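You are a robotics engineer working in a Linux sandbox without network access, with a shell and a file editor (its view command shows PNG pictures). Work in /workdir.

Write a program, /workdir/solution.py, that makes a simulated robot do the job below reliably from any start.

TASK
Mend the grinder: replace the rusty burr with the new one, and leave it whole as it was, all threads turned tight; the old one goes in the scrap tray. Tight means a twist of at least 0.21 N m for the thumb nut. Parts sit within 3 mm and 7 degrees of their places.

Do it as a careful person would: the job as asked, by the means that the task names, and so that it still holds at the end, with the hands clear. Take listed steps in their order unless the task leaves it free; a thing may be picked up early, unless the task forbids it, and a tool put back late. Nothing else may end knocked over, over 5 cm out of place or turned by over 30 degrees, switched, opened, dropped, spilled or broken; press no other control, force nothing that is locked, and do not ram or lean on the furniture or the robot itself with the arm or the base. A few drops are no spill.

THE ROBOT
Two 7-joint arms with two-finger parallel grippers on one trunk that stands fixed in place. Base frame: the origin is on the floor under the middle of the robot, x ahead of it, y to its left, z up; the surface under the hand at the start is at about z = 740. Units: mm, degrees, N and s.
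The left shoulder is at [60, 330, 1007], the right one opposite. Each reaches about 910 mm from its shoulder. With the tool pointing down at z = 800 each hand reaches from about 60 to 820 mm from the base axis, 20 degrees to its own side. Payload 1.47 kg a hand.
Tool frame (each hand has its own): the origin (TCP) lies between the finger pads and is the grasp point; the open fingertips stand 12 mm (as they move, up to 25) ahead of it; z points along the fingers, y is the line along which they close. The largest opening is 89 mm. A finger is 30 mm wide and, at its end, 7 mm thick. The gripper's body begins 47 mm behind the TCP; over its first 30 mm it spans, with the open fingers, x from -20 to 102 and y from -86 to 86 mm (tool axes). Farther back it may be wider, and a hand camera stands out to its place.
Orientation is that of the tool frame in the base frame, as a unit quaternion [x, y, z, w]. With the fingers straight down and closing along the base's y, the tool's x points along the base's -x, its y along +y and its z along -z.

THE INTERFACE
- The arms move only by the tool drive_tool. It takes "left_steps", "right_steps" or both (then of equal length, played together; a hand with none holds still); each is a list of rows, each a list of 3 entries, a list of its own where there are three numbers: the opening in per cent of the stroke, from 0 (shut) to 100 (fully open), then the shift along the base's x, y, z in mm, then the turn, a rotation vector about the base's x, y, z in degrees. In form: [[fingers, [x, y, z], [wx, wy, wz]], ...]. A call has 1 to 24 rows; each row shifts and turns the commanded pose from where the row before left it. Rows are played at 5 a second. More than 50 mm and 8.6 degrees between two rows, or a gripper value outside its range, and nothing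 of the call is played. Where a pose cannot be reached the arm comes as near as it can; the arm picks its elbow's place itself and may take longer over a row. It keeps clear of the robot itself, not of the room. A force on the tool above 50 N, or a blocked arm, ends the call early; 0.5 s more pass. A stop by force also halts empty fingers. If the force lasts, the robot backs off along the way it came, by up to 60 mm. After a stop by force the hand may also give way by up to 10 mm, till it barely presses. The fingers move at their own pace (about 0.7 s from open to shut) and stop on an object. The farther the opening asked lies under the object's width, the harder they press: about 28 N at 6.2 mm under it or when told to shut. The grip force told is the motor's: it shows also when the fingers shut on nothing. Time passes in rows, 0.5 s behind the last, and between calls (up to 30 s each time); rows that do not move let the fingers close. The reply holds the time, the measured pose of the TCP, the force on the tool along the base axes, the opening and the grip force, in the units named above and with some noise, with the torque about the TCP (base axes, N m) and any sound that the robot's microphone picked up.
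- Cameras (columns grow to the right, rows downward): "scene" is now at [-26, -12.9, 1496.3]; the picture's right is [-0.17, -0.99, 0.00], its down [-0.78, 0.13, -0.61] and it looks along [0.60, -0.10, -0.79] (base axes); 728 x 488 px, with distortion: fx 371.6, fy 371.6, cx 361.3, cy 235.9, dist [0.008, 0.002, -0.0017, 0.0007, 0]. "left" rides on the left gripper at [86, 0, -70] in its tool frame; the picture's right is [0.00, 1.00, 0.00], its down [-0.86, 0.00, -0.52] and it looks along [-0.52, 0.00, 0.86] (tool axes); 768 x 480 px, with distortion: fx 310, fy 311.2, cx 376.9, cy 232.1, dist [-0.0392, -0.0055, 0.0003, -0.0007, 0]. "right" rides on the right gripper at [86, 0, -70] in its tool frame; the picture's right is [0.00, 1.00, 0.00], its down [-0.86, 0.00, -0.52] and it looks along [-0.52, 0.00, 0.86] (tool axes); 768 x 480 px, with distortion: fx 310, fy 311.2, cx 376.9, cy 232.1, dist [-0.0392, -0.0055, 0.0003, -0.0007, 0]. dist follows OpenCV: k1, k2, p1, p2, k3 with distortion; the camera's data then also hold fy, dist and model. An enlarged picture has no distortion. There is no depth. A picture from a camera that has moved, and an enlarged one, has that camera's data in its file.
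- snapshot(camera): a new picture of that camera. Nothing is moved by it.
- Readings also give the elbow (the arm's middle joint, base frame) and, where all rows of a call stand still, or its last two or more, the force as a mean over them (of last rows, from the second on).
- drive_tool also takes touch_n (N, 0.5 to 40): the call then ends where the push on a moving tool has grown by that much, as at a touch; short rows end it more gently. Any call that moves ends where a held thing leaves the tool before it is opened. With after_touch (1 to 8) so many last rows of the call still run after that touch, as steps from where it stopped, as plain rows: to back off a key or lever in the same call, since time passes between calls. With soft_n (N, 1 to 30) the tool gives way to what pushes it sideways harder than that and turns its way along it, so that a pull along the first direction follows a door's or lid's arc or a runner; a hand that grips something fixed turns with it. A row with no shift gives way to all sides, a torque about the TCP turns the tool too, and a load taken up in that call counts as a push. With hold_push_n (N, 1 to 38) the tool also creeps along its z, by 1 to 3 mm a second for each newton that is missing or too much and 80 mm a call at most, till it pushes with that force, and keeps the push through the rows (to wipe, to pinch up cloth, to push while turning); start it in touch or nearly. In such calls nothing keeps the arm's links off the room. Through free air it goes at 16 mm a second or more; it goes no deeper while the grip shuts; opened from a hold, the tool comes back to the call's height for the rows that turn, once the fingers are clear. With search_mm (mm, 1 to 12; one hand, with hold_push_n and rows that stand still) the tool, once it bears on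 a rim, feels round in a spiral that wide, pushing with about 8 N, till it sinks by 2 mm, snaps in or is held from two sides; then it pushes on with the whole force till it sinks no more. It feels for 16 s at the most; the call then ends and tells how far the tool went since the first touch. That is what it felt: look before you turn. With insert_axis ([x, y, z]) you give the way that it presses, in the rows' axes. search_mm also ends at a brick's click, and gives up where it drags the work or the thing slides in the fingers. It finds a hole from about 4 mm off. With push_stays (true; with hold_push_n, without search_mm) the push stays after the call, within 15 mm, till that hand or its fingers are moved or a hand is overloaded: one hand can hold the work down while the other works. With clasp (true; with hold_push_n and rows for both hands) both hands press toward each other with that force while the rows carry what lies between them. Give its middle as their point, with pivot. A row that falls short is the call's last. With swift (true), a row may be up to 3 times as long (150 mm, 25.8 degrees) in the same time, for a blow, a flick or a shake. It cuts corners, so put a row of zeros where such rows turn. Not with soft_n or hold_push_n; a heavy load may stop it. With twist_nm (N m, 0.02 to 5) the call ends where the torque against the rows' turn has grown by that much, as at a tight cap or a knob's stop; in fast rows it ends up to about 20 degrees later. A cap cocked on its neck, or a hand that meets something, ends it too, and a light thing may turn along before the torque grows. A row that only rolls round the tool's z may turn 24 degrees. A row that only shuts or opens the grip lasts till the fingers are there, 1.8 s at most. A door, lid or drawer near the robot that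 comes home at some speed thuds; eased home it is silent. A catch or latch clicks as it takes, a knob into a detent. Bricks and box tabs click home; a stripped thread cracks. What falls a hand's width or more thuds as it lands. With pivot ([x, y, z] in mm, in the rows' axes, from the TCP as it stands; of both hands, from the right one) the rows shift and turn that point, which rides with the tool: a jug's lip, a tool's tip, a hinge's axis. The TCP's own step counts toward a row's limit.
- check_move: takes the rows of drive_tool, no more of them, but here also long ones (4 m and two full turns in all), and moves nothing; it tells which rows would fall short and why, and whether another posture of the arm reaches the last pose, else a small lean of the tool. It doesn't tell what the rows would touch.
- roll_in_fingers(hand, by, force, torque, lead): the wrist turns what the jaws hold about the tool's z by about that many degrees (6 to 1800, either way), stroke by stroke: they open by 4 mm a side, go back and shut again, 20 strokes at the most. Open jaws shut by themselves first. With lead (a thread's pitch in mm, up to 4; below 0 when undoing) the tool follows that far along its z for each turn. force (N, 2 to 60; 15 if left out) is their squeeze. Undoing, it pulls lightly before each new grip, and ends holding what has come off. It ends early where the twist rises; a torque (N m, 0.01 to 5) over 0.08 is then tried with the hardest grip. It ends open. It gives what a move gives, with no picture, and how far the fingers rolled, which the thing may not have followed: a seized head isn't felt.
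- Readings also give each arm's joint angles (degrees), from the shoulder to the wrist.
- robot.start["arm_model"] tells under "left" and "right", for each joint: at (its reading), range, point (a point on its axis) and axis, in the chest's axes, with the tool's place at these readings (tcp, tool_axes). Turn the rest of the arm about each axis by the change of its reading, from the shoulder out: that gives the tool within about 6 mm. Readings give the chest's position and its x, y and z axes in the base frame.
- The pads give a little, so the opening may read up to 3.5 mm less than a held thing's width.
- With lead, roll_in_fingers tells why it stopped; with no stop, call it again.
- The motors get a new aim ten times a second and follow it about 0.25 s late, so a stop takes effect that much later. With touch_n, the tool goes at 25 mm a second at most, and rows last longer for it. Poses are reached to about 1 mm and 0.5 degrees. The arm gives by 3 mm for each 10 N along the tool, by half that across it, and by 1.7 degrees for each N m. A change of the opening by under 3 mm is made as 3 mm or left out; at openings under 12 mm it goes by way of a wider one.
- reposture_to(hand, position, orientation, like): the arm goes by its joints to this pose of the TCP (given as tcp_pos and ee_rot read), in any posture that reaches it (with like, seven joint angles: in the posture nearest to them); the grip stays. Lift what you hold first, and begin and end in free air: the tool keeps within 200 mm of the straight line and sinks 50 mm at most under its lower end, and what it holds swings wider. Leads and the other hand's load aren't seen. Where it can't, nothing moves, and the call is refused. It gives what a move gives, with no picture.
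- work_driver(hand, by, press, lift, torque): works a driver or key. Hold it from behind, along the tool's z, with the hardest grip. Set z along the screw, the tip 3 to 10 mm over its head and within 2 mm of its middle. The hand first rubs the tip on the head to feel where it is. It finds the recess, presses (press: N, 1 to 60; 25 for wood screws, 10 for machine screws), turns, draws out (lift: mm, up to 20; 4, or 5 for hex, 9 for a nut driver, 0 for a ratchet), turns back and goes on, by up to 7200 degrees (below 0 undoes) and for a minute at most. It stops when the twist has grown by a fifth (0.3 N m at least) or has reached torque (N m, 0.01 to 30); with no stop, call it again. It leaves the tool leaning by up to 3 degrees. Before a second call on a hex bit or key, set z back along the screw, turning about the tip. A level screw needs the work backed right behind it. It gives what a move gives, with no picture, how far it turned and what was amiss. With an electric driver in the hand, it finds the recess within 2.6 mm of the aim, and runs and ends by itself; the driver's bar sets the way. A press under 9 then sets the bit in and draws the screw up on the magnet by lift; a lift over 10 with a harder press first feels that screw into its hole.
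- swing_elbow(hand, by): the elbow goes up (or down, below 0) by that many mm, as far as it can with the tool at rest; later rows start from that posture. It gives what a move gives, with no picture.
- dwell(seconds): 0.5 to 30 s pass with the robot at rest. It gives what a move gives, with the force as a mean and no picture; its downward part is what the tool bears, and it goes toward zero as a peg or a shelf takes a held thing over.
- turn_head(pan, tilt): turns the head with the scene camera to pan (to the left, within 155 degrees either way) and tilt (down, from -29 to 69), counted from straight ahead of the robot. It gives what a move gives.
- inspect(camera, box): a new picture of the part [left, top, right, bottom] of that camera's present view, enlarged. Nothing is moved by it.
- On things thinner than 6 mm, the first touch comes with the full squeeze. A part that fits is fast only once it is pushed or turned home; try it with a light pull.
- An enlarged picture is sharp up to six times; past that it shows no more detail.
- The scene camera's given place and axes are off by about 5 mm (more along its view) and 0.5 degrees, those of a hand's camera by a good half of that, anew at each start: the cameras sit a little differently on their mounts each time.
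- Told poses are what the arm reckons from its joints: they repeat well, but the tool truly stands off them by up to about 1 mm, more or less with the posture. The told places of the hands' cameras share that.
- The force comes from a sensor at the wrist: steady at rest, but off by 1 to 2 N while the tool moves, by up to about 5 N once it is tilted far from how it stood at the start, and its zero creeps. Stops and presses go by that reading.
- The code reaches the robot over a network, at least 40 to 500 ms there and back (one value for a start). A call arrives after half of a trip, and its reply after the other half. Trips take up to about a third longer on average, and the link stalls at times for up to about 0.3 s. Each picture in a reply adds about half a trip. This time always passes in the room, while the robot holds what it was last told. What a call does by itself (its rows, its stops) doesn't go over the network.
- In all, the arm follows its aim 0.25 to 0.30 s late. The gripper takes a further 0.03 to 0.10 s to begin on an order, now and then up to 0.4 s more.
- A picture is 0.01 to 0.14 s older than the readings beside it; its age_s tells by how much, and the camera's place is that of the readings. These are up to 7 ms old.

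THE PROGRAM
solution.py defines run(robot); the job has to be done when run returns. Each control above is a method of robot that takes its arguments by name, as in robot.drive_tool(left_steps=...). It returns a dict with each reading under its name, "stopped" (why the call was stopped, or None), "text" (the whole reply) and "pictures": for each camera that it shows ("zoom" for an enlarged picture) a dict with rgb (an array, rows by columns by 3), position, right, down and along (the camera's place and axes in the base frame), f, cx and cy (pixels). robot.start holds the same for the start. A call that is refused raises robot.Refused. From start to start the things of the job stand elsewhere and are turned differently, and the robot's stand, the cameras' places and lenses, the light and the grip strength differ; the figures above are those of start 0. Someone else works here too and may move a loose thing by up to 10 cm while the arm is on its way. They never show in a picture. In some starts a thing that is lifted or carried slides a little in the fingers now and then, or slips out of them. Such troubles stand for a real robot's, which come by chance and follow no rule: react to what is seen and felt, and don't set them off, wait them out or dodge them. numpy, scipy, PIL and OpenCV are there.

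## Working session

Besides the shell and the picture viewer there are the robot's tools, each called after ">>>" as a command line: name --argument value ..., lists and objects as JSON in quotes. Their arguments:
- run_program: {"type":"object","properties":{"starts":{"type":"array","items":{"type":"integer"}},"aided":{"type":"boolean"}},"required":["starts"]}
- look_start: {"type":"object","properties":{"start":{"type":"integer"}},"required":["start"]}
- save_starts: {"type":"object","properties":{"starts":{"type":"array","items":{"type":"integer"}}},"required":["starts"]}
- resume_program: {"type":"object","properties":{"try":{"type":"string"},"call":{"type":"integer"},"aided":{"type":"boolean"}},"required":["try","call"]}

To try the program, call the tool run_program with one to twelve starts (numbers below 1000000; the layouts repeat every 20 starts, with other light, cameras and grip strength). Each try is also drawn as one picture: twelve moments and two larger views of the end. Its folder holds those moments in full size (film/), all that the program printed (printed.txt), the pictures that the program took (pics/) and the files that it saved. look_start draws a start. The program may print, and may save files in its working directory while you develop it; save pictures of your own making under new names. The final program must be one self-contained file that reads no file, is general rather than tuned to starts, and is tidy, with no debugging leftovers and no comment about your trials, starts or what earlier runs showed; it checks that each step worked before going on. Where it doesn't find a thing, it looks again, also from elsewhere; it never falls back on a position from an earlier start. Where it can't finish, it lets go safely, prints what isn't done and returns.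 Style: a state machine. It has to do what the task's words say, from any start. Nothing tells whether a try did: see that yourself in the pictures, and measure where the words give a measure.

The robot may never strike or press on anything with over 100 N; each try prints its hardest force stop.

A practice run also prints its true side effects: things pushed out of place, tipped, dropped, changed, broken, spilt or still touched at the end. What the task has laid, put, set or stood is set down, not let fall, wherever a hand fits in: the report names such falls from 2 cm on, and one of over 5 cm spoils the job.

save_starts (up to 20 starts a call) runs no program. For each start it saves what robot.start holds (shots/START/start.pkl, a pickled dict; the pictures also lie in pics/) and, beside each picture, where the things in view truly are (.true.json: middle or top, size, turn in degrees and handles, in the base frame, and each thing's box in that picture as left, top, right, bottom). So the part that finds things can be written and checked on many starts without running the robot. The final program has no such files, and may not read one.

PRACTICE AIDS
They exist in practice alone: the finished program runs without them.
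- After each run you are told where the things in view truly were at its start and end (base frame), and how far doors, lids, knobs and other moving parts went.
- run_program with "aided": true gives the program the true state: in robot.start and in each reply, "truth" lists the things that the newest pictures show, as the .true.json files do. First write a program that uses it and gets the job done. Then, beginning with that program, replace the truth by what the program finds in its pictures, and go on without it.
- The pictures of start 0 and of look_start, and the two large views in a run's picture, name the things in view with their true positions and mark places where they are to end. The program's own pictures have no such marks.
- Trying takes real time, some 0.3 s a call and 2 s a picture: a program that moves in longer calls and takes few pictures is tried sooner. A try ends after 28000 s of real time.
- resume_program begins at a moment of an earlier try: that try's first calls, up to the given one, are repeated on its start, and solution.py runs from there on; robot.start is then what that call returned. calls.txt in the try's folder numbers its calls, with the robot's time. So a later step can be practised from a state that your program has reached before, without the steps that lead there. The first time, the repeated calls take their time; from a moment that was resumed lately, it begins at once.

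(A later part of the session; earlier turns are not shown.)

```bash
cd /workdir && cat src/b_zhand.py src/c_vision.py
```

```text
# ----------------------------------------------------------------------------- the gripper

DOWN = turn(Y, 180)
FULL_GAP, SLACK = 88.8, 16.0  # the widest opening, and how much wider than a part the fingers open

Grasp = namedtuple("Grasp", "tool width cost square")


def attitude(spin):
    """The tool pointing down; at spin 0 its camera is on the robot's side."""
    return turn(Z, spin) @ DOWN


def fingertip(gap):
    """How far the fingertips stand ahead of the TCP."""
    return float(np.interp(gap, (0, 24, 40, 53, FULL_GAP), (25, 25.7, 24.4, 22.6, 12.6)))


@cache
def hand_shape(gap):
    """The gripper with its camera and wrist, in the tool's frame."""
    shape, tip = Shape(2.5), fingertip(gap)
    for half, thick, back, front in ((15, 7.5, tip - 18, tip), (15, 16, tip - 55, tip - 18), (12, 38, -55, tip - 50)):
        shape.box((-half, gap / 2, back), (half, gap / 2 + thick, front), outline=False)
        shape.box((-half, -gap / 2 - thick, back), (half, -gap / 2, front), outline=False)
    shape.box((-22, -70, -85), (22, 70, -47), outline=False)
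    return shape


@cache
def hand_cloud(gap):
    """Points on the gripper, its camera and the wrist."""
    rest = Shape(6.0)
    for low, high in (((-40, -58, -190), (40, 58, -85)), ((-55, -55, -300), (55, 55, -190)),
                      ((68, -18, -90), (104, 18, -50)), ((30, -8, -135), (80, 8, -80))):
        rest.box(low, high, outline=False)
    return np.vstack([hand_shape(gap).surface, rest.surface])


HAND_CORNERS = hand_cloud(29)[ConvexHull(hand_cloud(29)).vertices]


def grasps_at(sites):
    """Tool poses, in a part's frame, whose fingers close across one of its sites."""
    for rank, site in enumerate(sites):
        for closing, pitch, (aside, depth) in product(site.closings, range(-180, 180, 15), PAD_PLACES):
            R = turn(Z, closing - 90) @ turn(Y, pitch) @ DOWN
            tool = Pose(site.middle - R @ [aside, 0, fingertip(site.width) - depth], R)
            cost = 2 * rank + (aside / 7) ** 2 + ((10 - depth) / 6) ** 2 + 0.3 * (pitch != 0) + 0.1 * (closing % 90 != 0)
            yield Grasp(tool, site.width, cost, pitch == 0 and aside == 0 and rank == 0)


PAD_PLACES = list(product((0, -6, 6, -11.5, 11.5), (10, 6.5, 3, 0)))  # from the pad's middle line and from its tip
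# ----------------------------------------------------------------------------- vision

def colour_tensor(rgb, blur):
    """The structure tensor (xx, yy, xy) of a picture at a blur, and the level of its noise."""
    image = cv2.GaussianBlur(np.sqrt(rgb + 12), (0, 0), blur)
    gx, gy = (cv2.Sobel(image, cv2.CV_32F, *order, scale=blur / 8) for order in ((1, 0), (0, 1)))
    tensor = np.dstack([(gx * gx).sum(2), (gy * gy).sum(2), (gx * gy).sum(2)])
    floor = np.percentile(tensor[::4, ::4, 0] + tensor[::4, ::4, 1], 35)
    return tensor, 5 * float(floor) + 0.006


class Mount:
    """The correction to a camera's told place and axes, in the camera's own frame."""

    def __init__(self, shift_mm, turn_deg):
        self.correction = Pose()
        self.spread = np.r_[[shift_mm] * 3, [np.radians(turn_deg)] * 3]


class View:
    """An undistorted picture with its camera, and the things that may stand in the way."""

    def __init__(self, picture, mount, screens=()):
        self.rgb = np.asarray(picture["rgb"])[:, :, :3]
        self.f, self.centre = picture["f"], np.array([picture["cx"], picture["cy"]])
        axes = Rotation.from_matrix(np.array([picture[k] for k in ("right", "down", "along")]).T)
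        self.told = Pose(picture["position"], axes.as_matrix()).inverse()
        self.mount, self.screens = mount, list(screens)
        self._slopes, self._grains = {}, {}

    @property
    def to_camera(self):
        return self.mount.correction @ self.told

    @property
    def eye(self):
        return self.to_camera.inverse().t

    def project(self, points):
        p = self.to_camera(points)
        return self.centre + self.f * p[..., :2] / np.maximum(p[..., 2:], 1.0)

    def scale(self, point):
        """Pixels to the millimetre at a point."""
        return self.f / max(self.to_camera(point)[2], 1.0)

    def on_plane(self, pixels, z):
        """Where the rays through pixels meet the level z."""
        flat = (np.asarray(pixels, float) - self.centre) / self.f
        rays = np.concatenate([flat, np.ones_like(flat[..., :1])], axis=-1) @ self.to_camera.R
        return self.eye + rays * (z - self.eye[2]) / np.minimum(rays[..., 2:], -1e-6)

    def inside(self, pixels, margin=3):
        size = np.array(self.rgb.shape[1::-1])
        return np.all((pixels > margin) & (pixels < size - 1 - margin), axis=-1)

    def hidden(self, points):
        """Which points lie behind one of the screens."""
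        eye, hidden = self.eye, np.zeros(len(points), bool)
        for shape, pose in self.screens:
            back = pose.inverse()
            local, viewpoint = back(points), back(eye)
            aside = np.linalg.norm(np.cross(unit(local - viewpoint), shape.middle - viewpoint), axis=1)
            suspect = ~hidden & (aside < shape.radius)
            if suspect.any():
                hidden[suspect] = shape.hides(local[suspect], viewpoint)
        return hidden

    def colours(self, points):
        """Red, green and blue (0 to 1) where a list of points shows."""
        u, v = np.round(self.project(points)).astype(int).T
        return self.smooth[v.clip(0, len(self.rgb) - 1), u.clip(0, self.rgb.shape[1] - 1)]

    @cached_property
    def smooth(self):
        return cv2.GaussianBlur(self.rgb.astype(np.float32) / 255, (0, 0), 1.2)

    def slopes(self, blur):
        blur = 2 ** (round(2 * np.log2(max(blur, 1.0))) / 2)
        if blur not in self._slopes:
            self._slopes[blur] = colour_tensor(self.rgb.astype(np.float32), blur)
        return self._slopes[blur]

    def grain(self, shrink):
        """Edge directions (as doubled angles, longer where clearer) of the shrunk picture."""
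        if shrink not in self._grains:
            small = cv2.resize(self.rgb.astype(np.float32), None, fx=shrink, fy=shrink,
                               interpolation=cv2.INTER_AREA if shrink < 1 else cv2.INTER_LINEAR)
            tensor, noise = colour_tensor(small, 1.0)
            xx, yy, xy = np.moveaxis(tensor, 2, 0)
            self._grains[shrink] = np.dstack([xx - yy, 2 * xy]) / (xx + yy + 2 * noise)[..., None]
        return self._grains[shrink]

    def edges(self, shape, pose):
        """The shape's edge points in view: places in the room, pixels and normals."""
        points, tangents = shape.outline(pose.inverse()(self.eye))
        points, tangents = pose(points), tangents @ pose.R.T
        pixels = self.project(points)
        along = self.project(points + 0.1 * tangents) - pixels
        seen = self.inside(pixels) & (np.linalg.norm(along, axis=1) > 0.02 * self.scale(pose.t))
        seen[seen] = ~self.hidden(points[seen])
        return points[seen], pixels[seen], unit(along[seen])[:, ::-1] * [1, -1]

    def probe(self, pixels, normals, reach, blur):
        """Along each normal, the offset of the likeliest edge within reach, and its clarity."""
        tensor, noise = self.slopes(blur)
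        step = max(0.5, blur / 2)
        offsets = np.arange(-np.ceil(reach / step) - 1, np.ceil(reach / step) + 2) * step
        grid = (pixels[:, None] + offsets[:, None] * normals[:, None]).astype(np.float32)
        t = cv2.remap(tensor, grid, None, cv2.INTER_LINEAR)
        nx, ny = normals[:, :1], normals[:, 1:]
        across = np.maximum(t[..., 0] * nx * nx + t[..., 1] * ny * ny + 2 * t[..., 2] * nx * ny, 0)
        clarity = across / (across + 8 * np.maximum(t[..., 0] + t[..., 1] - across, 0) + noise)
        slope = np.sqrt(across)
        before, here, after = slope[:, :-2], slope[:, 1:-1], slope[:, 2:]
        merit = (here >= before) * (here > after) * clarity[:, 1:-1] * np.exp(-(offsets[1:-1] / reach) ** 2)
        best = merit.argmax(1)
        a, b, c = (s[np.arange(len(best)), best] for s in (before, here, after))
        fine = np.clip((a - c) / np.minimum(2 * (a - 2 * b + c), -1e-9), -0.5, 0.5)
        found = merit.max(1) > 0
        return offsets[1:-1][best] + fine * step, found * clarity[np.arange(len(best)), best + 1]


def spread_of(shift, rise, tilt, yaw):
    """How far a pose may be off: sideways and up in mm, in tilt and yaw in degrees."""
    return np.r_[shift, shift, rise, np.radians([tilt, tilt, yaw])]


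def fit(shape, pose, views, spread, reaches=(3, 2, 1.2, 0.8, 0.5, 0.4), mount=None):
    """Slides a shape's outline onto the edges in the views; gives the pose and how well it fits.

    With mount, that camera's correction is estimated along with the pose.
    """
    spreads = np.r_[spread, mount.spread if mount else np.full(6, 1e-6)]
    moved = np.zeros(12)
    for reach in reaches:
        middle = pose(shape.middle)
        rows, errors, weights = [], [], []
        for view in views:
            points, pixels, normals = view.edges(shape, pose)
            if len(points) < 8:
                continue
            scale = view.scale(middle)
            offset, clarity = view.probe(pixels, normals, max(reach * scale, 1.5), 0.25 * reach * scale)
            p = view.to_camera(points)
            pull = np.c_[normals, -(normals * p[:, :2]).sum(1) / p[:, 2]] * view.f / p[:, 2:] / scale
            room = pull @ view.to_camera.R
            rows.append(np.c_[room, np.cross(points - middle, room), pull, np.cross(p, pull)])
            errors.append(offset / scale)
            weights.append(clarity * shape.spacing / 6 * (min(scale, 3.0) / 3) ** 2)
        if not rows:
            return pose, 0.0
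        rows, errors, weights = np.vstack(rows), np.concatenate(errors), np.concatenate(weights)
        step = np.zeros(12)
        for _ in range(4):
            w = weights / (1 + ((errors - rows @ step) / (0.4 * reach)) ** 2) ** 2 / (0.5 * reach + 0.1) ** 2
            normal = (rows.T * w) @ rows + np.diag(spreads ** -2)
            step = np.linalg.solve(normal, (rows.T * w) @ errors - moved / spreads ** 2)
        moved += step
        pose = pose.nudged(step[:6], middle)
        if mount:
            mount.correction = mount.correction.nudged(step[6:], np.zeros(3))
    return pose, agreement(shape, pose, views)


def agreement(shape, pose, views):
    """The share of the shape's outline that lies on edges in the views."""
    total, count = 0.0, 0
    for view in views:
        _, pixels, normals = view.edges(shape, pose)
        if len(pixels):
            scale = view.scale(pose(shape.middle))
            slack = max(0.45 * shape.spacing * scale, 1.0)
            offset, clarity = view.probe(pixels, normals, 2 * slack, 0.2 * scale)
            total += np.sum(clarity * np.exp(-0.5 * (offset / slack) ** 2))
        count += max(len(pixels), 0.6 * len(shape.outline(pose.inverse()(view.eye))[0]))
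    return total / count


def scan(shape, poses, view, radius, cell):
    """Tries each pose at all level shifts within radius; gives (score, pose), the best first."""
    scale = view.scale(poses[0](shape.middle))
    shrink = 2 ** min(round(-3 * np.log2(scale * cell)) / 3, 1)
    r = int(np.ceil(radius * scale * shrink))
    field = np.pad(view.grain(shrink), ((r + 1, r + 2), (r + 1, r + 2), (0, 0)))
    windows = np.lib.stride_tricks.sliding_window_view(field, (2 * r + 1, 2 * r + 1), axis=(0, 1))
    found = []
    for pose in poses:
        _, pixels, normals = view.edges(shape, pose)
        if len(pixels) < len(shape.points) // 8:
            continue
        every = len(pixels) // 160 + 1
        u, v = np.round((pixels[::every] + 0.5) * shrink + 0.5).astype(int).T
        nx, ny = normals[::every].T
        wanted = np.c_[nx * nx - ny * ny, 2 * nx * ny].astype(np.float32)
        scores = np.tensordot(wanted, windows[v, u], 2) * every / (len(pixels) + 20)
        row, column = np.unravel_index(scores.argmax(), scores.shape)
        middle = pose(shape.middle)
        pixel = view.project(middle) + (np.array([column, row]) - r) / shrink
        found.append((float(scores[row, column]), pose.shifted(view.on_plane(pixel, middle[2]) - middle)))
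    return sorted(found, key=lambda entry: -entry[0])


def painted(paint, colours):
    """Which of the colours are of a paint."""
    return paint(*cv2.cvtColor(colours.reshape(1, -1, 3), cv2.COLOR_RGB2HSV)[0].T).reshape(colours.shape[:-1])


def colour_match(thing, pose, view):
    """1 where the thing would show in its own colour at this pose, falling to 0 where not."""
    points = pose(thing.shape.sparse)
    points = points[view.inside(view.project(points)) & ~view.hidden(points)]
    if thing.paint is None or not len(points):
        return 1.0
    return min(1.0, painted(thing.paint, view.colours(points)).mean() / 0.3)


def match(thing, guesses, views, radius, cell, spread, keep=3):
    """The pose near one of the guesses that fits the views best, and its score from 0 to 1.

    The guesses come in groups, each for one place; cell is the grain of the search in mm.
    """
    found = [(score * colour_match(thing, pose, view), pose)
             for view in views for group in guesses
             for score, pose in scan(thing.shape, group, view, radius, cell)[:keep]]
    found.sort(key=lambda entry: -entry[0])
    best = (None, 0.0)
    for _, pose in found[:keep * len(views)]:
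        reaches = np.geomspace(2.5 * cell, 0.4 * thing.shape.spacing, 7)
        pose, score = fit(thing.shape, pose, views, spread, reaches)
        score *= np.mean([colour_match(thing, pose, view) for view in views])
        if score > best[1]:
            best = (pose, score)
    return best


def evidence(thing, pose, score, view):
    """How much of the view's edges a pose explains, beyond what any outline meets by chance."""
    return len(view.edges(thing.shape, pose)[0]) * max(score - 0.3, 0) if pose else 0


def calibrate_mount(views, grinder):
    """Finds the hopper in views from round it; what differs between them is the camera's error.

    Corrects the mount, and gives the grinder's place and how well all agrees.
    """
    mount, rows, places = views[0].mount, [], []
    mount.correction = Pose()
    for view in views:
        guesses = [grinder.shifted(height * Z) for height in range(-14, 15, 2)]
        pose, _ = match(Thing("hopper", HOPPER, 360), [guesses], [view], 40, 0.8, spread_of(3, 3, 0.1, 0.1), len(guesses))
        if not pose:
            return grinder, 0.0
        rows.append(np.c_[X, Y, view.told.R.T])
        places.append(pose.t - grinder.t)
    x, y, *error = np.linalg.lstsq(np.vstack(rows), np.concatenate(places))[0]
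    mount.correction = Pose(error)
    return fit(HOPPER, grinder.shifted([x, y, 0]), views, spread_of(3, 0.1, 0.01, 0.01), (1.5, 1, 0.7, 0.5), mount)


def hopper_offset(view, grinder):
    """How far from the grinder's supposed place the view shows it."""
    view = copy(view)
    view.screens = [screen for screen in view.screens if screen[0] is not HOUSING]
    pose, score = match(Thing("hopper", HOPPER, 360), [[grinder]], [view], 5, 0.6, spread_of(2, 0.01, 0.01, 0.01))
    return at_height(pose.t - grinder.t, 0) if score > 0.4 and apart(pose.t, grinder.t) < 6 else np.zeros(3)


class Chart:
    """A view laid out on a level: a grid of points, their colours, and which show bare table."""

    CELL = 3.0

    def __init__(self, view, level):
        x, y = np.meshgrid(*(np.arange(low, high, self.CELL) for low, high in ROOM.T), indexing="ij")
        self.points = points = np.dstack([x, y, np.full_like(x, level)])
        seen = view.inside(view.project(points)) & (view.to_camera(points)[..., 2] > 50)
        seen[seen] = ~view.hidden(points[seen])
        self.seen = cv2.erode(seen.astype(np.uint8), disc(2)) > 0
        self.colours = view.colours(points.reshape(-1, 3)).reshape(points.shape)
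        tint = self.colours / (self.colours.sum(2, keepdims=True) + 0.01)
        central = self.seen & (np.linalg.norm(points[..., :2] - WORKPLACE, axis=2) < 350)
        usual = np.median(tint[central], axis=0) if central.any() else np.ones(3)
        self.bare = self.seen & (np.linalg.norm(tint - usual, axis=2) < 0.07)

    def table_outline(self):
        """The corners of the table top, as far as it shows."""
        plain = cv2.morphologyEx(self.bare.astype(np.uint8), cv2.MORPH_OPEN, disc(4)) > 0
        return cv2.convexHull(self.points[plain][:, :2].astype(np.float32))

    def patch(self, paint, half):
        """The middle and the heading of a painted rectangle with these half sides, if there is one."""
        field = (self.seen * np.where(painted(paint, self.colours), 1, -1)).astype(np.float32)
        offsets = self.CELL * np.dstack(np.mgrid[-40:41, -40:41])
        found = []
        for yaw in range(0, 180, 3):
            beyond = (np.abs(offsets @ turn(Z, yaw)[:2, :2]) - half).max(2)
            kernel = np.select([beyond < 0, beyond < 20], [1.0, -1.0])
            scores = cv2.filter2D(field, -1, kernel / np.abs(kernel).sum())
            found.append((scores.max(), yaw, self.points.reshape(-1, 3)[scores.argmax()]))
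        score, yaw, middle = max(found, key=lambda entry: entry[0])
        return upright(middle, yaw) if score > 0.45 else None

    def strays(self, paint, outline, count=3):
        """Places on the table where something of a paint lies, those on open table first."""
        top = np.zeros(self.seen.shape, np.uint8)
        cv2.fillConvexPoly(top, ((outline[:, 0] - ROOM[0]) / self.CELL)[:, ::-1].astype(np.int32), 1)
        odd = self.seen & ~self.bare & (cv2.erode(top, disc(5)) > 0) & painted(paint, self.colours)
        density = cv2.GaussianBlur(odd.astype(np.float32), (0, 0), 3)
        density *= 0.3 + cv2.GaussianBlur((self.bare | odd).astype(np.float32), (0, 0), 12) ** 2
        for _ in range(count):
            row, column = np.unravel_index(density.argmax(), density.shape)
            if density[row, column] < 0.1:
                return
            yield self.points[row, column]
            cv2.circle(density, (int(column), int(row)), 15, 0.0, -1)
```

```bash
cd /workdir && cat src/d_arm.py src/e_plan.py src/f_world.py
```

```text
# ----------------------------------------------------------------------------- the robot

class Slipped(Exception):
    """The part has left the fingers."""


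class Blocked(Exception):
    """An arm didn't get where it was sent."""


class Camera:
    """Takes enlarged pictures of places in the room."""

    def __init__(self, robot, name, mount, carrier=Pose):
        picture = robot.start["pictures"][name]
        self.robot, self.name, self.mount, self.carrier = robot, name, mount, carrier
        self.full = View(picture, mount)
        self.from_carrier = self.full.told @ carrier()

    def look(self, points, margin, screens):
        """A view that holds the points with a margin in mm round them."""
        self.full.told = self.from_carrier @ self.carrier().inverse()
        size = np.array(self.full.rgb.shape[1::-1])
        pixels = self.full.project(points).clip(0, size)
        span = np.ptp(pixels, axis=0) + 2 * margin * self.full.scale(np.mean(points, axis=0))
        half = size / 2 * np.clip((span / size).max(), 1 / 6, 1)
        middle = np.clip((pixels.min(0) + pixels.max(0)) / 2, half, size - half)
        box = np.round(np.r_[middle - half, middle + half]).astype(int).tolist()
        return View(self.robot.inspect(camera=self.name, box=box)["pictures"]["zoom"], self.mount, screens)


class Arm:
    """One arm with its gripper and camera. Readings are shared between the arms."""

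    def __init__(self, robot, readings, name, side):
        self.robot, self.readings, self.name, self.side = robot, readings, name, side
        self.shoulder = np.add(robot.start["arm_model"][name]["point"][1], readings["chest position"])
        self.rest = Pose((330, 400 * side, 1100), attitude(60 * side))
        self.aim, self.opening, self.loaded = self.pose, FULL_GAP, False
        self.camera = Camera(robot, name, Mount(3.5, 0.35), lambda: self.pose)

    def read(self, what):
        return np.array(self.readings[f"{self.name}_{what}"], float)

    @property
    def pose(self):
        return Pose(self.read("tcp_pos"), Rotation.from_quat(self.read("ee_rot")).as_matrix())

    @property
    def gap(self):
        return float(self.read("finger_gap"))

    def spin(self, R):
        """The tool's turn about the vertical, within the wrist's range round its middle."""
        q = Rotation.from_matrix(R @ DOWN.T).as_quat()
        return wrap(np.degrees(2 * np.arctan2(q[..., 2], q[..., 3])) - 135 * self.side) + 135 * self.side

    def between(self, start, goal, least=2):
        """Poses from start to goal that turn the way round that the wrist can go."""
        spins = [self.spin(pose.R) for pose in (start, goal)]
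        leans = [rotvec(pose.R @ attitude(spin).T) for pose, spin in zip((start, goal), spins)]
        way = np.linalg.norm(goal.t - start.t) + 2 * abs(spins[1] - spins[0]) + 3 * np.linalg.norm(leans[1] - leans[0])
        ends = [np.r_[pose.t, lean, spin] for pose, lean, spin in zip((start, goal), leans, spins)]
        return [Pose(v[:3], turn(v[3:6], 1) @ attitude(v[6])) for v in np.linspace(*ends, int(way / 8) + least)]

    def rows(self, poses, step, degrees):
        """The path through poses in even rows of at most step mm and so many degrees."""
        t, R = np.array([pose.t for pose in poses]), Rotation.from_matrix([pose.R for pose in poses])
        effort = np.maximum(np.linalg.norm(np.diff(t, axis=0), axis=1) / step,
                            np.degrees((R[1:] * R[:-1].inv()).magnitude()) / degrees)
        clock = np.r_[0, np.cumsum(effort + 1e-6)]
        ticks = np.linspace(0, clock[-1], max(int(np.ceil(clock[-1] - 0.01)), 1) + 1)
        t, R = np.array([np.interp(ticks, clock, column) for column in t.T]).T, Slerp(clock, R)(ticks)
        turns = (R[1:] * R[:-1].inv()).as_rotvec(degrees=True)
        percent = min(100.0, 100 * self.opening / FULL_GAP)
        return [[percent, shift.tolist(), w.tolist()] for shift, w in zip(np.diff(t, axis=0), turns)]

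    def reaches(self, poses):
        """Whether the arm could go through these poses from where it is."""
        path = [p for a, b in zip([self.aim] + poses, poses) for p in self.between(a, b)]
        for step in (40, 80, 160, 320):
            rows = self.rows(path, step, min(step / 2, 90))
            if len(rows) <= 24:
                break
        try:
            return "fall short" not in self.robot.check_move(**{f"{self.name}_steps": rows})["text"]
        except self.robot.Refused:
            return False

    def play(self, rows, **guards):
        """Plays rows; gives the reason why they were stopped, if they were."""
        stop = None
        while rows and not stop:
            reply = self.robot.drive_tool(**{f"{self.name}_steps": rows[:24]}, **guards)
            self.readings.update(reply)
            rows, stop = rows[24:], reply["stopped"]
            if self.loaded and (self.gap < 12 or "left the tool" in (stop or "")):
                self.aim, self.loaded = self.pose, False
                raise Slipped
        return stop

    def follow(self, poses, step=35.0, degrees=8.0, **guards):
        """Goes through the poses; tells whether one of the guards ended the move early."""
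        stop = self.play(self.rows([self.aim] + poses, step, degrees), **guards)
        astray = not self.pose.near(poses[-1], 2.5, 2) and np.linalg.norm(self.read("ft_force")) < 3
        self.aim = self.pose if stop or astray else poses[-1]
        if (stop and not guards) or not (stop or self.pose.near(poses[-1], 15, 8)):
            raise Blocked(f"the {self.name} arm was held up: {stop or 'out of reach'}")
        return bool(stop)

    def glide(self, goal, step=35.0, degrees=8.0, **guards):
        return self.follow(self.between(self.aim, goal)[1:], step, degrees, **guards)

    def rise(self, by, step=20.0, **guards):
        return self.glide(self.aim.shifted(by * Z), step, **guards)

    def settle(self, goal):
        """Goes to a pose near by and trims away what the arm misses it by."""
        self.glide(goal, 10, 4)
        for _ in range(2):
            if self.pose.near(goal, 0.8, 0.7):
                return
            self.aim = self.between(self.pose, goal, 4)[1]
            self.glide(goal, 0.5, 0.5)

    def relax(self):
        """Takes the push off what the tool bears on."""
        self.glide(Pose(at_height(self.aim.t, self.pose.t[2]), self.aim.R), 3)

    def feel_for_hole(self, push):
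        """Feels round with what bears on a rim until it sinks in, and pushes it home."""
        self.play(self.rows([self.aim] * 2, 1, 1), hold_push_n=push, search_mm=3, insert_axis=[0, 0, -1])
        self.aim = self.pose

    def open(self, gap):
        self.loaded = False
        self.opening = gap
        self.follow([self.aim])

    def grip(self, width):
        """Shuts the fingers; tells whether they hold something of that width."""
        self.open(0.0)
        self.loaded = -4 < self.gap - width < 5
        return self.loaded
# ----------------------------------------------------------------------------- planning

class Terrain:
    """The heights of all that stands on the table, widened by a margin."""

    CELL = 2.0

    def __init__(self, level, things, margin):
        self.level = level
        self.grid = np.full(np.ceil(np.ptp(ROOM, axis=0) / self.CELL).astype(int), level, np.float32)
        for shape, pose in things:
            points = pose(shape.surface)
            np.maximum.at(self.grid, self.cells(points), points[:, 2].astype(np.float32))
        self.grid = cv2.dilate(self.grid, disc(round(margin / self.CELL)))

    def cells(self, points):
        index = np.round((points[..., :2] - ROOM[0]) / self.CELL).astype(int)
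        return tuple(np.moveaxis(index.clip(0, np.array(self.grid.shape) - 1), -1, 0))

    def room(self, points):
        """How far the points could sink before one of them touches."""
        return (points[..., 2] - self.grid[self.cells(points)]).min(-1)


def route(arm, goal, cloud, terrain, clearance, low):
    """Poses from over the tool to over the goal that keep a cloud of points clear of the terrain.

    A low route goes no higher than it has to, so that what slips has little way to fall.
    """
    poses = arm.between(arm.aim, goal)
    heights = np.array([pose.t[2] - terrain.room(pose(cloud)) + clearance for pose in poses])
    if not low:
        heights = np.maximum(heights, [pose.t[2] for pose in poses])
    way = 8.0 * np.arange(len(poses))
    heights = (heights - 1.5 * np.abs(way - way[:, None])).max(1)
    return [Pose(at_height(pose.t, z), pose.R) for pose, z in zip(poses, heights)]


def shortfall(t, R, level):
    """How much higher tool poses would have to be for the hand to clear a level."""
    return np.maximum(level + 1.6 - t[:, 2] - (R[:, 2] @ HAND_CORNERS.T).min(1), 0)


def strain(arm, t, R):
    """How awkward tool poses are for an arm; infinite where they are out of the question."""
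    lean = np.degrees(np.arccos(np.clip(-R[:, 2, 2], -1, 1)))
    spin = arm.spin(R) * arm.side
    reach = np.linalg.norm((t - 150 * R[:, :, 2] - arm.shoulder)[:, :2], axis=1)
    cost = ((lean / 35) ** 2 + ((spin - 70) / 150) ** 2 + (np.maximum(np.abs(spin - 135) - 120, 0) / 20) ** 2
            + reach / 400 + (np.maximum(reach - 640, 0) / 40) ** 2 + (np.maximum(330 - reach, 0) / 50) ** 2)
    return np.where((lean < 72) & (reach < 760), cost, np.inf)


def fingers_fit(part, pose, grasp):
    """Whether the fingers can come down round the part and close on its site alone."""
    points = grasp.tool.inverse()(part.shape.surface)
    up = (pose @ grasp.tool).R[2]
    coming = np.vstack([points - height * up for height in range(0, 70, 7)])
    return not (hand_shape(grasp.width + 5).holds(points, 1.0) or hand_shape(grasp.width + SLACK).holds(coming, 2.5))


def hand_room(terrain, tool, width):
    """The room under the hand at a grasp, with the fingers shut or open."""
    return min(terrain.room(tool(hand_cloud(gap))) for gap in (width, width + SLACK))


Plan = namedtuple("Plan", "arm grasp goal")
HOVER = 50  # how high over a grasp the hand comes in


def plans(source, goals, arms, grasps, level):
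    """Ways to take a part from source to one of the (pose, cost) goals, the easiest first.

    Without a source the part is in the hand already. Where the fingers would meet the table
    first, the goal is raised by up to a few millimetres.
    """
    t, R = np.array([g.tool.t for g in grasps]), np.array([g.tool.R for g in grasps])
    options = [np.zeros((0, 5))]
    for a, arm in enumerate(arms):
        taking = np.array([g.cost for g in grasps])
        if source:
            taking += strain(arm, source(t), source.R @ R)
            taking[shortfall(source(t), source.R @ R, level) > 0] = np.inf
        usable = np.flatnonzero(np.isfinite(taking))
        if not len(usable):
            continue
        before = arm.spin(source.R @ R[usable] if source else arm.aim.R)
        for g, (goal, extra) in enumerate(goals):
            there = goal(t[usable]), goal.R @ R[usable]
            lift = shortfall(*there, level)
            cost = taking[usable] + strain(arm, *there) + np.abs(arm.spin(there[1]) - before) / 200 + lift + extra
            options.append(np.column_stack(np.broadcast_arrays(cost, lift, a, g, usable))[np.isfinite(cost) & (lift < 6)])
    options = np.vstack(options)
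    for _, lift, a, g, k in options[np.argsort(options[:, 0])]:
        yield Plan(arms[int(a)], grasps[int(k)], goals[int(g)][0].shifted(lift * Z))


def first_feasible(candidates, part, source, terrain, reaches):
    """The first of the plans for which the hand has room and the arm has reach."""
    can_take, refused = {}, []

    def in_reach(arm, tools):
        if any(arm is other and tools[-1].near(tool, 30, 20) for other, tool in refused):
            return False
        if reaches(arm, [pose for tool in tools for pose in (tool.shifted(HOVER * Z), tool)]):
            return True
        refused.append((arm, tools[-1]))
        return False

    for arm, grasp, goal in candidates:
        taken = [source @ grasp.tool] if source else []
        if source and id(grasp) not in can_take:
            can_take[id(grasp)] = hand_room(terrain, taken[0], grasp.width) > 1.5 and fingers_fit(part, source, grasp)
        if source and not can_take[id(grasp)]:
            continue
        if hand_room(terrain, goal @ grasp.tool, grasp.width) < (1 if source else -2):
            continue
        if (not source or in_reach(arm, taken)) and in_reach(arm, taken + [goal @ grasp.tool]):
            return Plan(arm, grasp, goal)
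        if len(refused) > 40:
            break
    return None
# ----------------------------------------------------------------------------- the workbench

class Failed(Exception):
    """The job can't be finished."""


class Bench:
    """What is known of the table and of the things on it."""

    def __init__(self):
        self.level, self.outline = TABLE, None
        self.nut, self.crank, self.rusty, self.new = self.parts = make_parts()
        self.grinder = Thing("grinder", HOUSING, 90)
        self.tray = Thing("scrap tray", tray_shape(), 180, paint=is_red)
        self.leaflet = Thing("leaflet", leaflet_shape(), 360, paint=is_grey)
        self.crank_yaw = 0.0

    def standing(self, without=None):
        """(shape, pose) of everything whose place is known."""
        things = (self.grinder, self.tray, self.leaflet, *self.parts)
        return [(thing.shape, thing.pose) for thing in things if thing.pose and thing is not without]

    def terrain(self, margin, without=None):
        return Terrain(self.level, self.standing(without), margin)

    def on_axis(self, height):
        return self.grinder.pose.t + height * Z

    def on_shaft(self, part):
        x, y, z = part.pose.t - self.grinder.pose.t
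        return part.pose.tilt < 12 and np.hypot(x, y) < 4 and part.seat - 12 < z < STUD_TOP

    def seated(self, part):
        if not (part.pose and self.on_shaft(part)):
            return False
        turned = 0 if part is self.nut else abs(wrap(part.pose.yaw - self.crank_yaw, part.period))
        return abs(part.pose.t[2] - self.on_axis(part.seat)[2]) < 3 and part.pose.tilt < 6 and turned < 7

    def on_table(self, part):
        return bool(part.pose) and part.bottom < self.level + TRAY_FLOOR + 5

    def in_tray(self, part):
        return self.on_table(part) and np.all(np.abs(self.tray.pose.inverse()(part.middle)[:2]) < TRAY_INSIDE - 10)

    def may_lie(self, part, pose):
        """Whether a pose is over the table and clear of the other things."""
        points = pose(part.shape.sparse)
        sunk = self.terrain(0, without=part).room(points[:, None]) < -4
        return sunk.mean() < 0.2 and cv2.pointPolygonTest(self.outline, points.mean(0)[:2], False) > 0

    def seats(self, part):
        """The (pose, cost) goals in which the part sits on the shaft."""
        return [(upright(self.on_axis(part.seat), self.crank_yaw + yaw), 0) for yaw in range(0, 360, part.period)]

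    def tray_places(self, part):
        middle = self.tray.pose.t + TRAY_FLOOR * Z
        return [(part.laid(turn(Z, yaw) @ rest, middle), 0.2 * rank)
                for rank, rest in enumerate(part.rests) for yaw in range(0, 360, 30)]

    def table_places(self, part, arms, count=4):
        """Goals on free spots near the grinder that both arms reach; the more upright the better."""
        terrain = self.terrain(4, without=part)
        free = cv2.distanceTransform((terrain.grid < self.level + 1).astype(np.uint8), cv2.DIST_L2, 5) * terrain.CELL
        spots = np.array(list(product(*(np.arange(low, high, 20.0) for low, high in ROOM.T))))
        edge = np.array([cv2.pointPolygonTest(self.outline, tuple(spot), True) for spot in spots])
        reach = np.max([np.linalg.norm(spots - arm.shoulder[:2], axis=1) for arm in arms], axis=0)
        offset = spots - self.grinder.pose.t[:2]
        crowding = np.maximum(part.shape.radius + 70 - free[terrain.cells(spots)], 0) + np.maximum(130 - edge, 0)
        cost = np.linalg.norm(offset, axis=1) + 4 * np.maximum(reach - 660, 0) + 6 * crowding
        goals = []
        for _ in range(count):
            spot, least = at_height(spots[cost.argmin()], self.level), cost.min()
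            cost[np.linalg.norm(spots - spot[:2], axis=1) < 90] = np.inf
            goals += [(part.laid(turn(Z, self.crank_yaw + yaw) @ rest, spot), least / 100 + Pose(R=rest).tilt / 4)
                      for rest in part.rests for yaw in range(0, 360, 30)]
        return goals
```

```bash
cd /workdir && sed -n 1,330p src/g_job.py
```

```text
# ----------------------------------------------------------------------------- the job

SURE = 0.42  # the least score at which a close look counts as having seen a part
TIGHT, TWIST = 0.21, 0.34  # N m: what the thumb nut needs, and what it is given
STROKE = 240  # degrees of one turn of the wrist at the nut


class Job:
    """The state machine. Each state is a method that returns the next one."""

    def __init__(self, robot):
        self.robot, self.bench = robot, Bench()
        readings = dict(robot.start)
        self.arms = [Arm(robot, readings, "left", 1), Arm(robot, readings, "right", -1)]
        self.head = Camera(robot, "scene", Mount(5, 0.5))
        self.part = self.errand = self.plan = self.hold = None
        self.tight, self.nut_stuck, self.moves = True, False, 0

    def run(self):
        state, mishaps = self.survey, 0
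        while state:
            try:
                state = state()
            except Slipped:
                print(f"The {self.part.name} slipped out of the fingers.")
                state = self.recover
            except (Blocked, self.robot.Refused) as trouble:
                print(f"Trouble: {trouble}")
                mishaps += 1
                state = self.back_off if mishaps < 6 else self.give_up
            except Failed as reason:
                print(f"Giving up: {reason}.")
                state = self.give_up

    # ------------------------------------------------------------------ states: getting ready

    def survey(self):
        """Finds the grinder, the leaflet and the tray with the head's camera."""
        bench = self.bench
        for arm in self.arms:
            arm.glide(arm.rest)
        view = self.head.look(polygon(400, bench.level, 12) + at_height(WORKPLACE, 0) + 50 * X, 0, [])
        bench.outline = Chart(self.head.look(ROOM_CORNERS, 0, []), bench.level).table_outline()
        for thing in (bench.grinder, bench.leaflet):
            thing.pose = self.sweep(thing, view)
            view.screens = bench.standing()
        self.sight_tray(view)
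        if not bench.grinder.pose:
            raise Failed("the grinder was not found")
        return self.calibrate

    def calibrate(self):
        """Each hand's camera circles the grinder, which pins down both the grinder and the camera."""
        bench = self.bench
        rough = bench.grinder.pose
        for arm in sorted(self.arms, key=lambda arm: -apart(arm.shoulder, rough.t)):
            self.use(arm)
            views = self.circle_grinder()
            if not bench.crank.pose:
                self.read_stack(views)
                self.refine_camera(views, rise=8)
                self.feel_height()
            self.refine_camera(views, rise=0.1)
        shift = bench.grinder.pose.t - rough.t
        self.head.mount.correction = Pose(-self.head.full.told.R @ shift)
        for thing in (bench.leaflet, bench.tray):
            thing.pose = thing.pose and thing.pose.shifted(shift)
        return self.choose

    def choose(self):
        """Picks the next step from where the parts are."""
        bench = self.bench
        nut, crank, rusty, new = bench.parts
        if not (bench.tray.pose or any(self.sight_tray(view) for view in self.outlooks())):
            raise Failed("the scrap tray was not found")
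        if not bench.in_tray(rusty):
            todo = [(part, "table") for part in (nut, crank) if not bench.on_table(part)] + [(rusty, "tray")]
        else:
            todo = [(part, "shaft") for part in (new, crank) if not bench.seated(part)]
            todo += [] if bench.seated(nut) and self.tight else [(nut, "table" if self.nut_stuck else "shaft")]
        if not todo:
            return self.finish
        lost = [part for part in bench.parts if not part.pose]
        self.part, self.errand = (lost[0], None) if lost else todo[0]
        self.moves += 1
        if self.moves > 60:
            raise Failed("too many tries")
        return self.find if lost else self.take

    def find(self):
        """Looks for a part whose place isn't known: from here, from the head, then from all round."""
        part, bench = self.part, self.bench
        for _ in range(2):
            tried = []
            for view in self.outlooks():
                for place in Chart(view, bench.level + 10).strays(part.paint, bench.outline):
                    if all(apart(place, other) > 25 for other in tried):
                        tried.append(place)
                        if self.examine(at_height(place, bench.level)):
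                            return self.choose
            if self.search_hopper() or (bench.tray.pose and self.examine(bench.tray.pose.t + TRAY_FLOOR * Z)):
                return self.choose
        raise Failed(f"the {part.name} was not found")

    # ------------------------------------------------------------------ states: moving a part

    def take(self):
        """Comes down on the part, looking again on the way, and grips it."""
        part, bench = self.part, self.bench
        screwing = part is bench.nut and bench.on_shaft(part)
        self.plan = self.plan_for(self.errand, self.arms, part.grasps, self.source())
        arm, grasp = self.arm, self.plan.grasp
        self.travel((self.source() @ grasp.tool).shifted(HOVER * Z), grasp.width + SLACK)
        for height in (HOVER, 0):
            before = self.source()
            bumped = height == 0 and arm.glide((before @ grasp.tool), 5, 2, touch_n=6)
            seen = self.confirm()
            if bumped or not seen or not self.source().near(before, 6 if height else 3, 10):
                arm.rise(60 - height)
                return self.choose
            tool = (self.source() @ grasp.tool).shifted(height * Z)
            if not arm.pose.near(tool, 1.2, 1.2):
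                arm.glide(tool, 3, 3)
        if screwing:
            return self.screw if self.errand == "shaft" else self.unscrew
        return self.lift if self.clasp(grasp.width) else self.recover

    def unscrew(self):
        """Turns the nut back stroke by stroke until a light pull lifts it off."""
        self.tight = self.nut_stuck = False
        for _ in range(24):
            if not self.regrip_nut(+1):
                return self.recover
            self.turn_nut(STROKE, 22)
            if not self.arm.rise(10, 1.2, touch_n=6):
                self.part.pose = self.arm.pose @ self.hold
                return self.lift
        raise Failed("the thumb nut doesn't come off")

    def lift(self):
        """Lifts the part straight up until it is free."""
        bench, arm = self.bench, self.arm
        free = bench.on_axis(STUD_TOP + 12)[2] if bench.on_shaft(self.part) else self.part.bottom + 30
        by = free - self.part.bottom
        if arm.rise(max(by, 1), 5, touch_n=18):
            arm.relax()
            self.let_go()
            return self.check
        return self.carry

    def carry(self):
        """Takes the held part to over its goal."""
        arm, bench = self.arm, self.bench
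        if not self.measure_hold():
            self.hold, self.errand = self.hold.shifted(20 * Z), "table"
        held = self.plan.grasp._replace(tool=self.hold.inverse())
        self.plan = self.plan_for(self.errand, [arm], [held], None)
        goal = self.plan.goal
        mounting = apart(goal.t, bench.on_axis(0)) < 1
        hover = STUD_TOP + 12 - self.part.seat if mounting else 30
        self.travel((goal @ held.tool).shifted(hover * Z))
        if mounting:
            return self.mount
        if self.errand == "tray" and apart(goal(self.part.shape.middle), bench.tray.pose.t) < 5 and self.tray_moved():
            return self.carry
        return self.set_down

    def set_down(self):
        """Lowers the part until it stands on the table or in the tray."""
        arm, tool = self.arm, self.plan.goal @ self.hold.inverse()
        if not arm.glide(tool.shifted(8 * Z), 5, touch_n=5):
            arm.glide(tool.shifted(-30 * Z), 1.6, touch_n=2.5)
        arm.relax()
        self.let_go()
        return self.check

    def mount(self):
        """Lines the held part up with the shaft and lets it down until it sits."""
        arm, part, bench = self.arm, self.part, self.bench
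        above = (STUD_TOP + 5 - part.seat) * Z
        pace, push, enough = (1.6, 4, 11) if part is bench.nut else (3, 10, 2.5)
        for twist in (0, 0, 3, -3):
            if not self.measure_hold(with_hopper=True):
                break
            seat = upright(bench.on_axis(part.seat), self.plan.goal.yaw + twist)
            tool = seat @ self.hold.inverse()
            if tool.tilt < 168:
                break
            arm.settle(tool.shifted(above))
            arm.glide(tool.shifted(-3 * Z), pace, touch_n=push)
            if arm.pose.t[2] - tool.t[2] > enough:
                arm.feel_for_hole(push)
            arm.relax()
            part.pose = arm.pose @ self.hold
            if arm.pose.t[2] - tool.t[2] < enough:
                if part is bench.nut:
                    return self.screw
                self.let_go()
                return self.check
            arm.glide(at_level(arm.aim, tool.t[2] + above[2] + 7), 5, touch_n=25)
        self.errand = "table"
        return self.carry

    def screw(self):
        """Turns the nut on stroke by stroke until it meets the crank."""
        for _ in range(20):
            if not self.regrip_nut(-1):
                return self.recover
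            if self.turn_nut(-STROKE, 12, twist_nm=0.1):
                return self.tighten
        self.nut_stuck = True
        self.let_go()
        return self.check

    def tighten(self):
        """Turns the nut on in small steps until the twist is felt to be enough."""
        arm = self.arm
        if not self.regrip_nut(-1):
            return self.recover
        twist = 0.0
        for _ in range(30):
            arm.glide(Pose(arm.aim.t, turn(Z, -2.5) @ arm.aim.R), degrees=1.3)
            twist = arm.read("torque")[2] - self.idle_twist
            if twist > TWIST:
                break
        self.tight = twist > TIGHT + 0.04
        self.let_go()
        if self.confirm():
            self.nut_stuck = not self.bench.seated(self.part)
        return self.choose

    def check(self):
        """Looks at where the part has come to rest."""
        self.confirm()
        return self.choose

    # ------------------------------------------------------------------ states: trouble and the end

    def recover(self):
        """After a slip or an empty grip: waits for the part to lie still, and backs away to look."""
        arm, part, bench = self.arm, self.part, self.bench
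        at_grinder = apart(arm.pose.t, bench.on_axis(0)) < HOPPER_RIM + 30
        part.pose = None
        arm.open(60)
        self.robot.dwell(seconds=3)
        arm.glide(at_level(arm.aim, max(arm.aim.t[2], bench.level + 200)), 20)
        if at_grinder:
            self.search_hopper()
        return self.choose

    def back_off(self):
        """After an arm was held up: gets clear, and goes on with what it holds."""
        if self.arm.loaded:
            self.errand = "table"
            return self.lift
        self.arm.rise(40)
        self.travel(self.arm.rest)
        return self.choose if self.bench.crank.pose or self.moves else self.survey

    def give_up(self):
        """Puts down what is held, if that can be done, and withdraws."""
        try:
            if self.arm.loaded:
                self.arm.glide(at_level(self.arm.aim, self.bench.level), 3, touch_n=3)
                self.let_go()
            self.travel(self.arm.rest)
        except (Slipped, Blocked, self.robot.Refused):
            print("The arm could not withdraw.")
        self.report()

    def finish(self):
        self.travel(self.arm.rest)
        self.report()

    def report(self):
        bench = self.bench
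        steps = {"the rusty burr in the scrap tray": bench.tray.pose and bench.in_tray(bench.rusty),
                 "the new burr on the shaft": bench.seated(bench.new),
                 "the crank on the shaft": bench.seated(bench.crank),
                 "the thumb nut on and tight": bench.seated(bench.nut) and self.tight}
        undone = [step for step, done in steps.items() if not done]
        print("Not done: " + ", ".join(undone) + "." if undone else "The grinder is mended.")

    # ------------------------------------------------------------------ moving

    def use(self, arm):
        """Changes hands; the idle one waits out of the way."""
        if arm is not self.arm:
            self.travel(self.arm.rest)
            self.arm = arm

    def travel(self, goal, gap=None):
        """Moves the working hand to a pose, up and over whatever is in the way."""
        arm, bench = self.arm, self.bench
        if arm.pose.near(goal, 2, 2):
            return
        if arm.loaded:
            cloud = np.vstack([hand_cloud(round(arm.gap)), self.hold(self.part.shape.surface)])
            terrain, over, step = bench.terrain(16, without=self.part), 30, 22
        else:
            arm.opening = gap or 60
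            cloud, terrain, over, step = hand_cloud(60), bench.terrain(24), 70, 35
        terrain.grid = np.maximum(terrain.grid, bench.level + over - 12)
        path = route(arm, goal, cloud, terrain, 12, low=arm.loaded)
        if path[0].t[2] > arm.aim.t[2] + 8:
            arm.glide(path[0], step)
        arm.follow(path[1:], step)
        if path[-1].t[2] > goal.t[2] + 0.5:
            arm.glide(goal, 12)

    def source(self):
        """The pose by which to take the part; on the shaft that is true to the shaft."""
        part, bench = self.part, self.bench
        if part is not bench.nut and bench.seated(part):
            return upright(bench.on_axis(part.seat), part.pose.yaw)
        if bench.on_shaft(part):
            return upright(at_height(bench.on_axis(0), part.pose.t[2]), part.pose.yaw)
        return part.pose

    def plan_for(self, errand, arms, grasps, source):
        """A plan for the errand, or else for a place on the table from which it can be done."""
        part, bench = self.part, self.bench
        terrain = bench.terrain(2, without=part)
        square = [grasp for grasp in grasps if grasp.square]
        if source and bench.on_shaft(part):
            grasps = square
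        choices = [(bench.table_places(part, self.arms), grasps)]
        if errand == "shaft" and square:
            choices.insert(0, (bench.seats(part), square))
```

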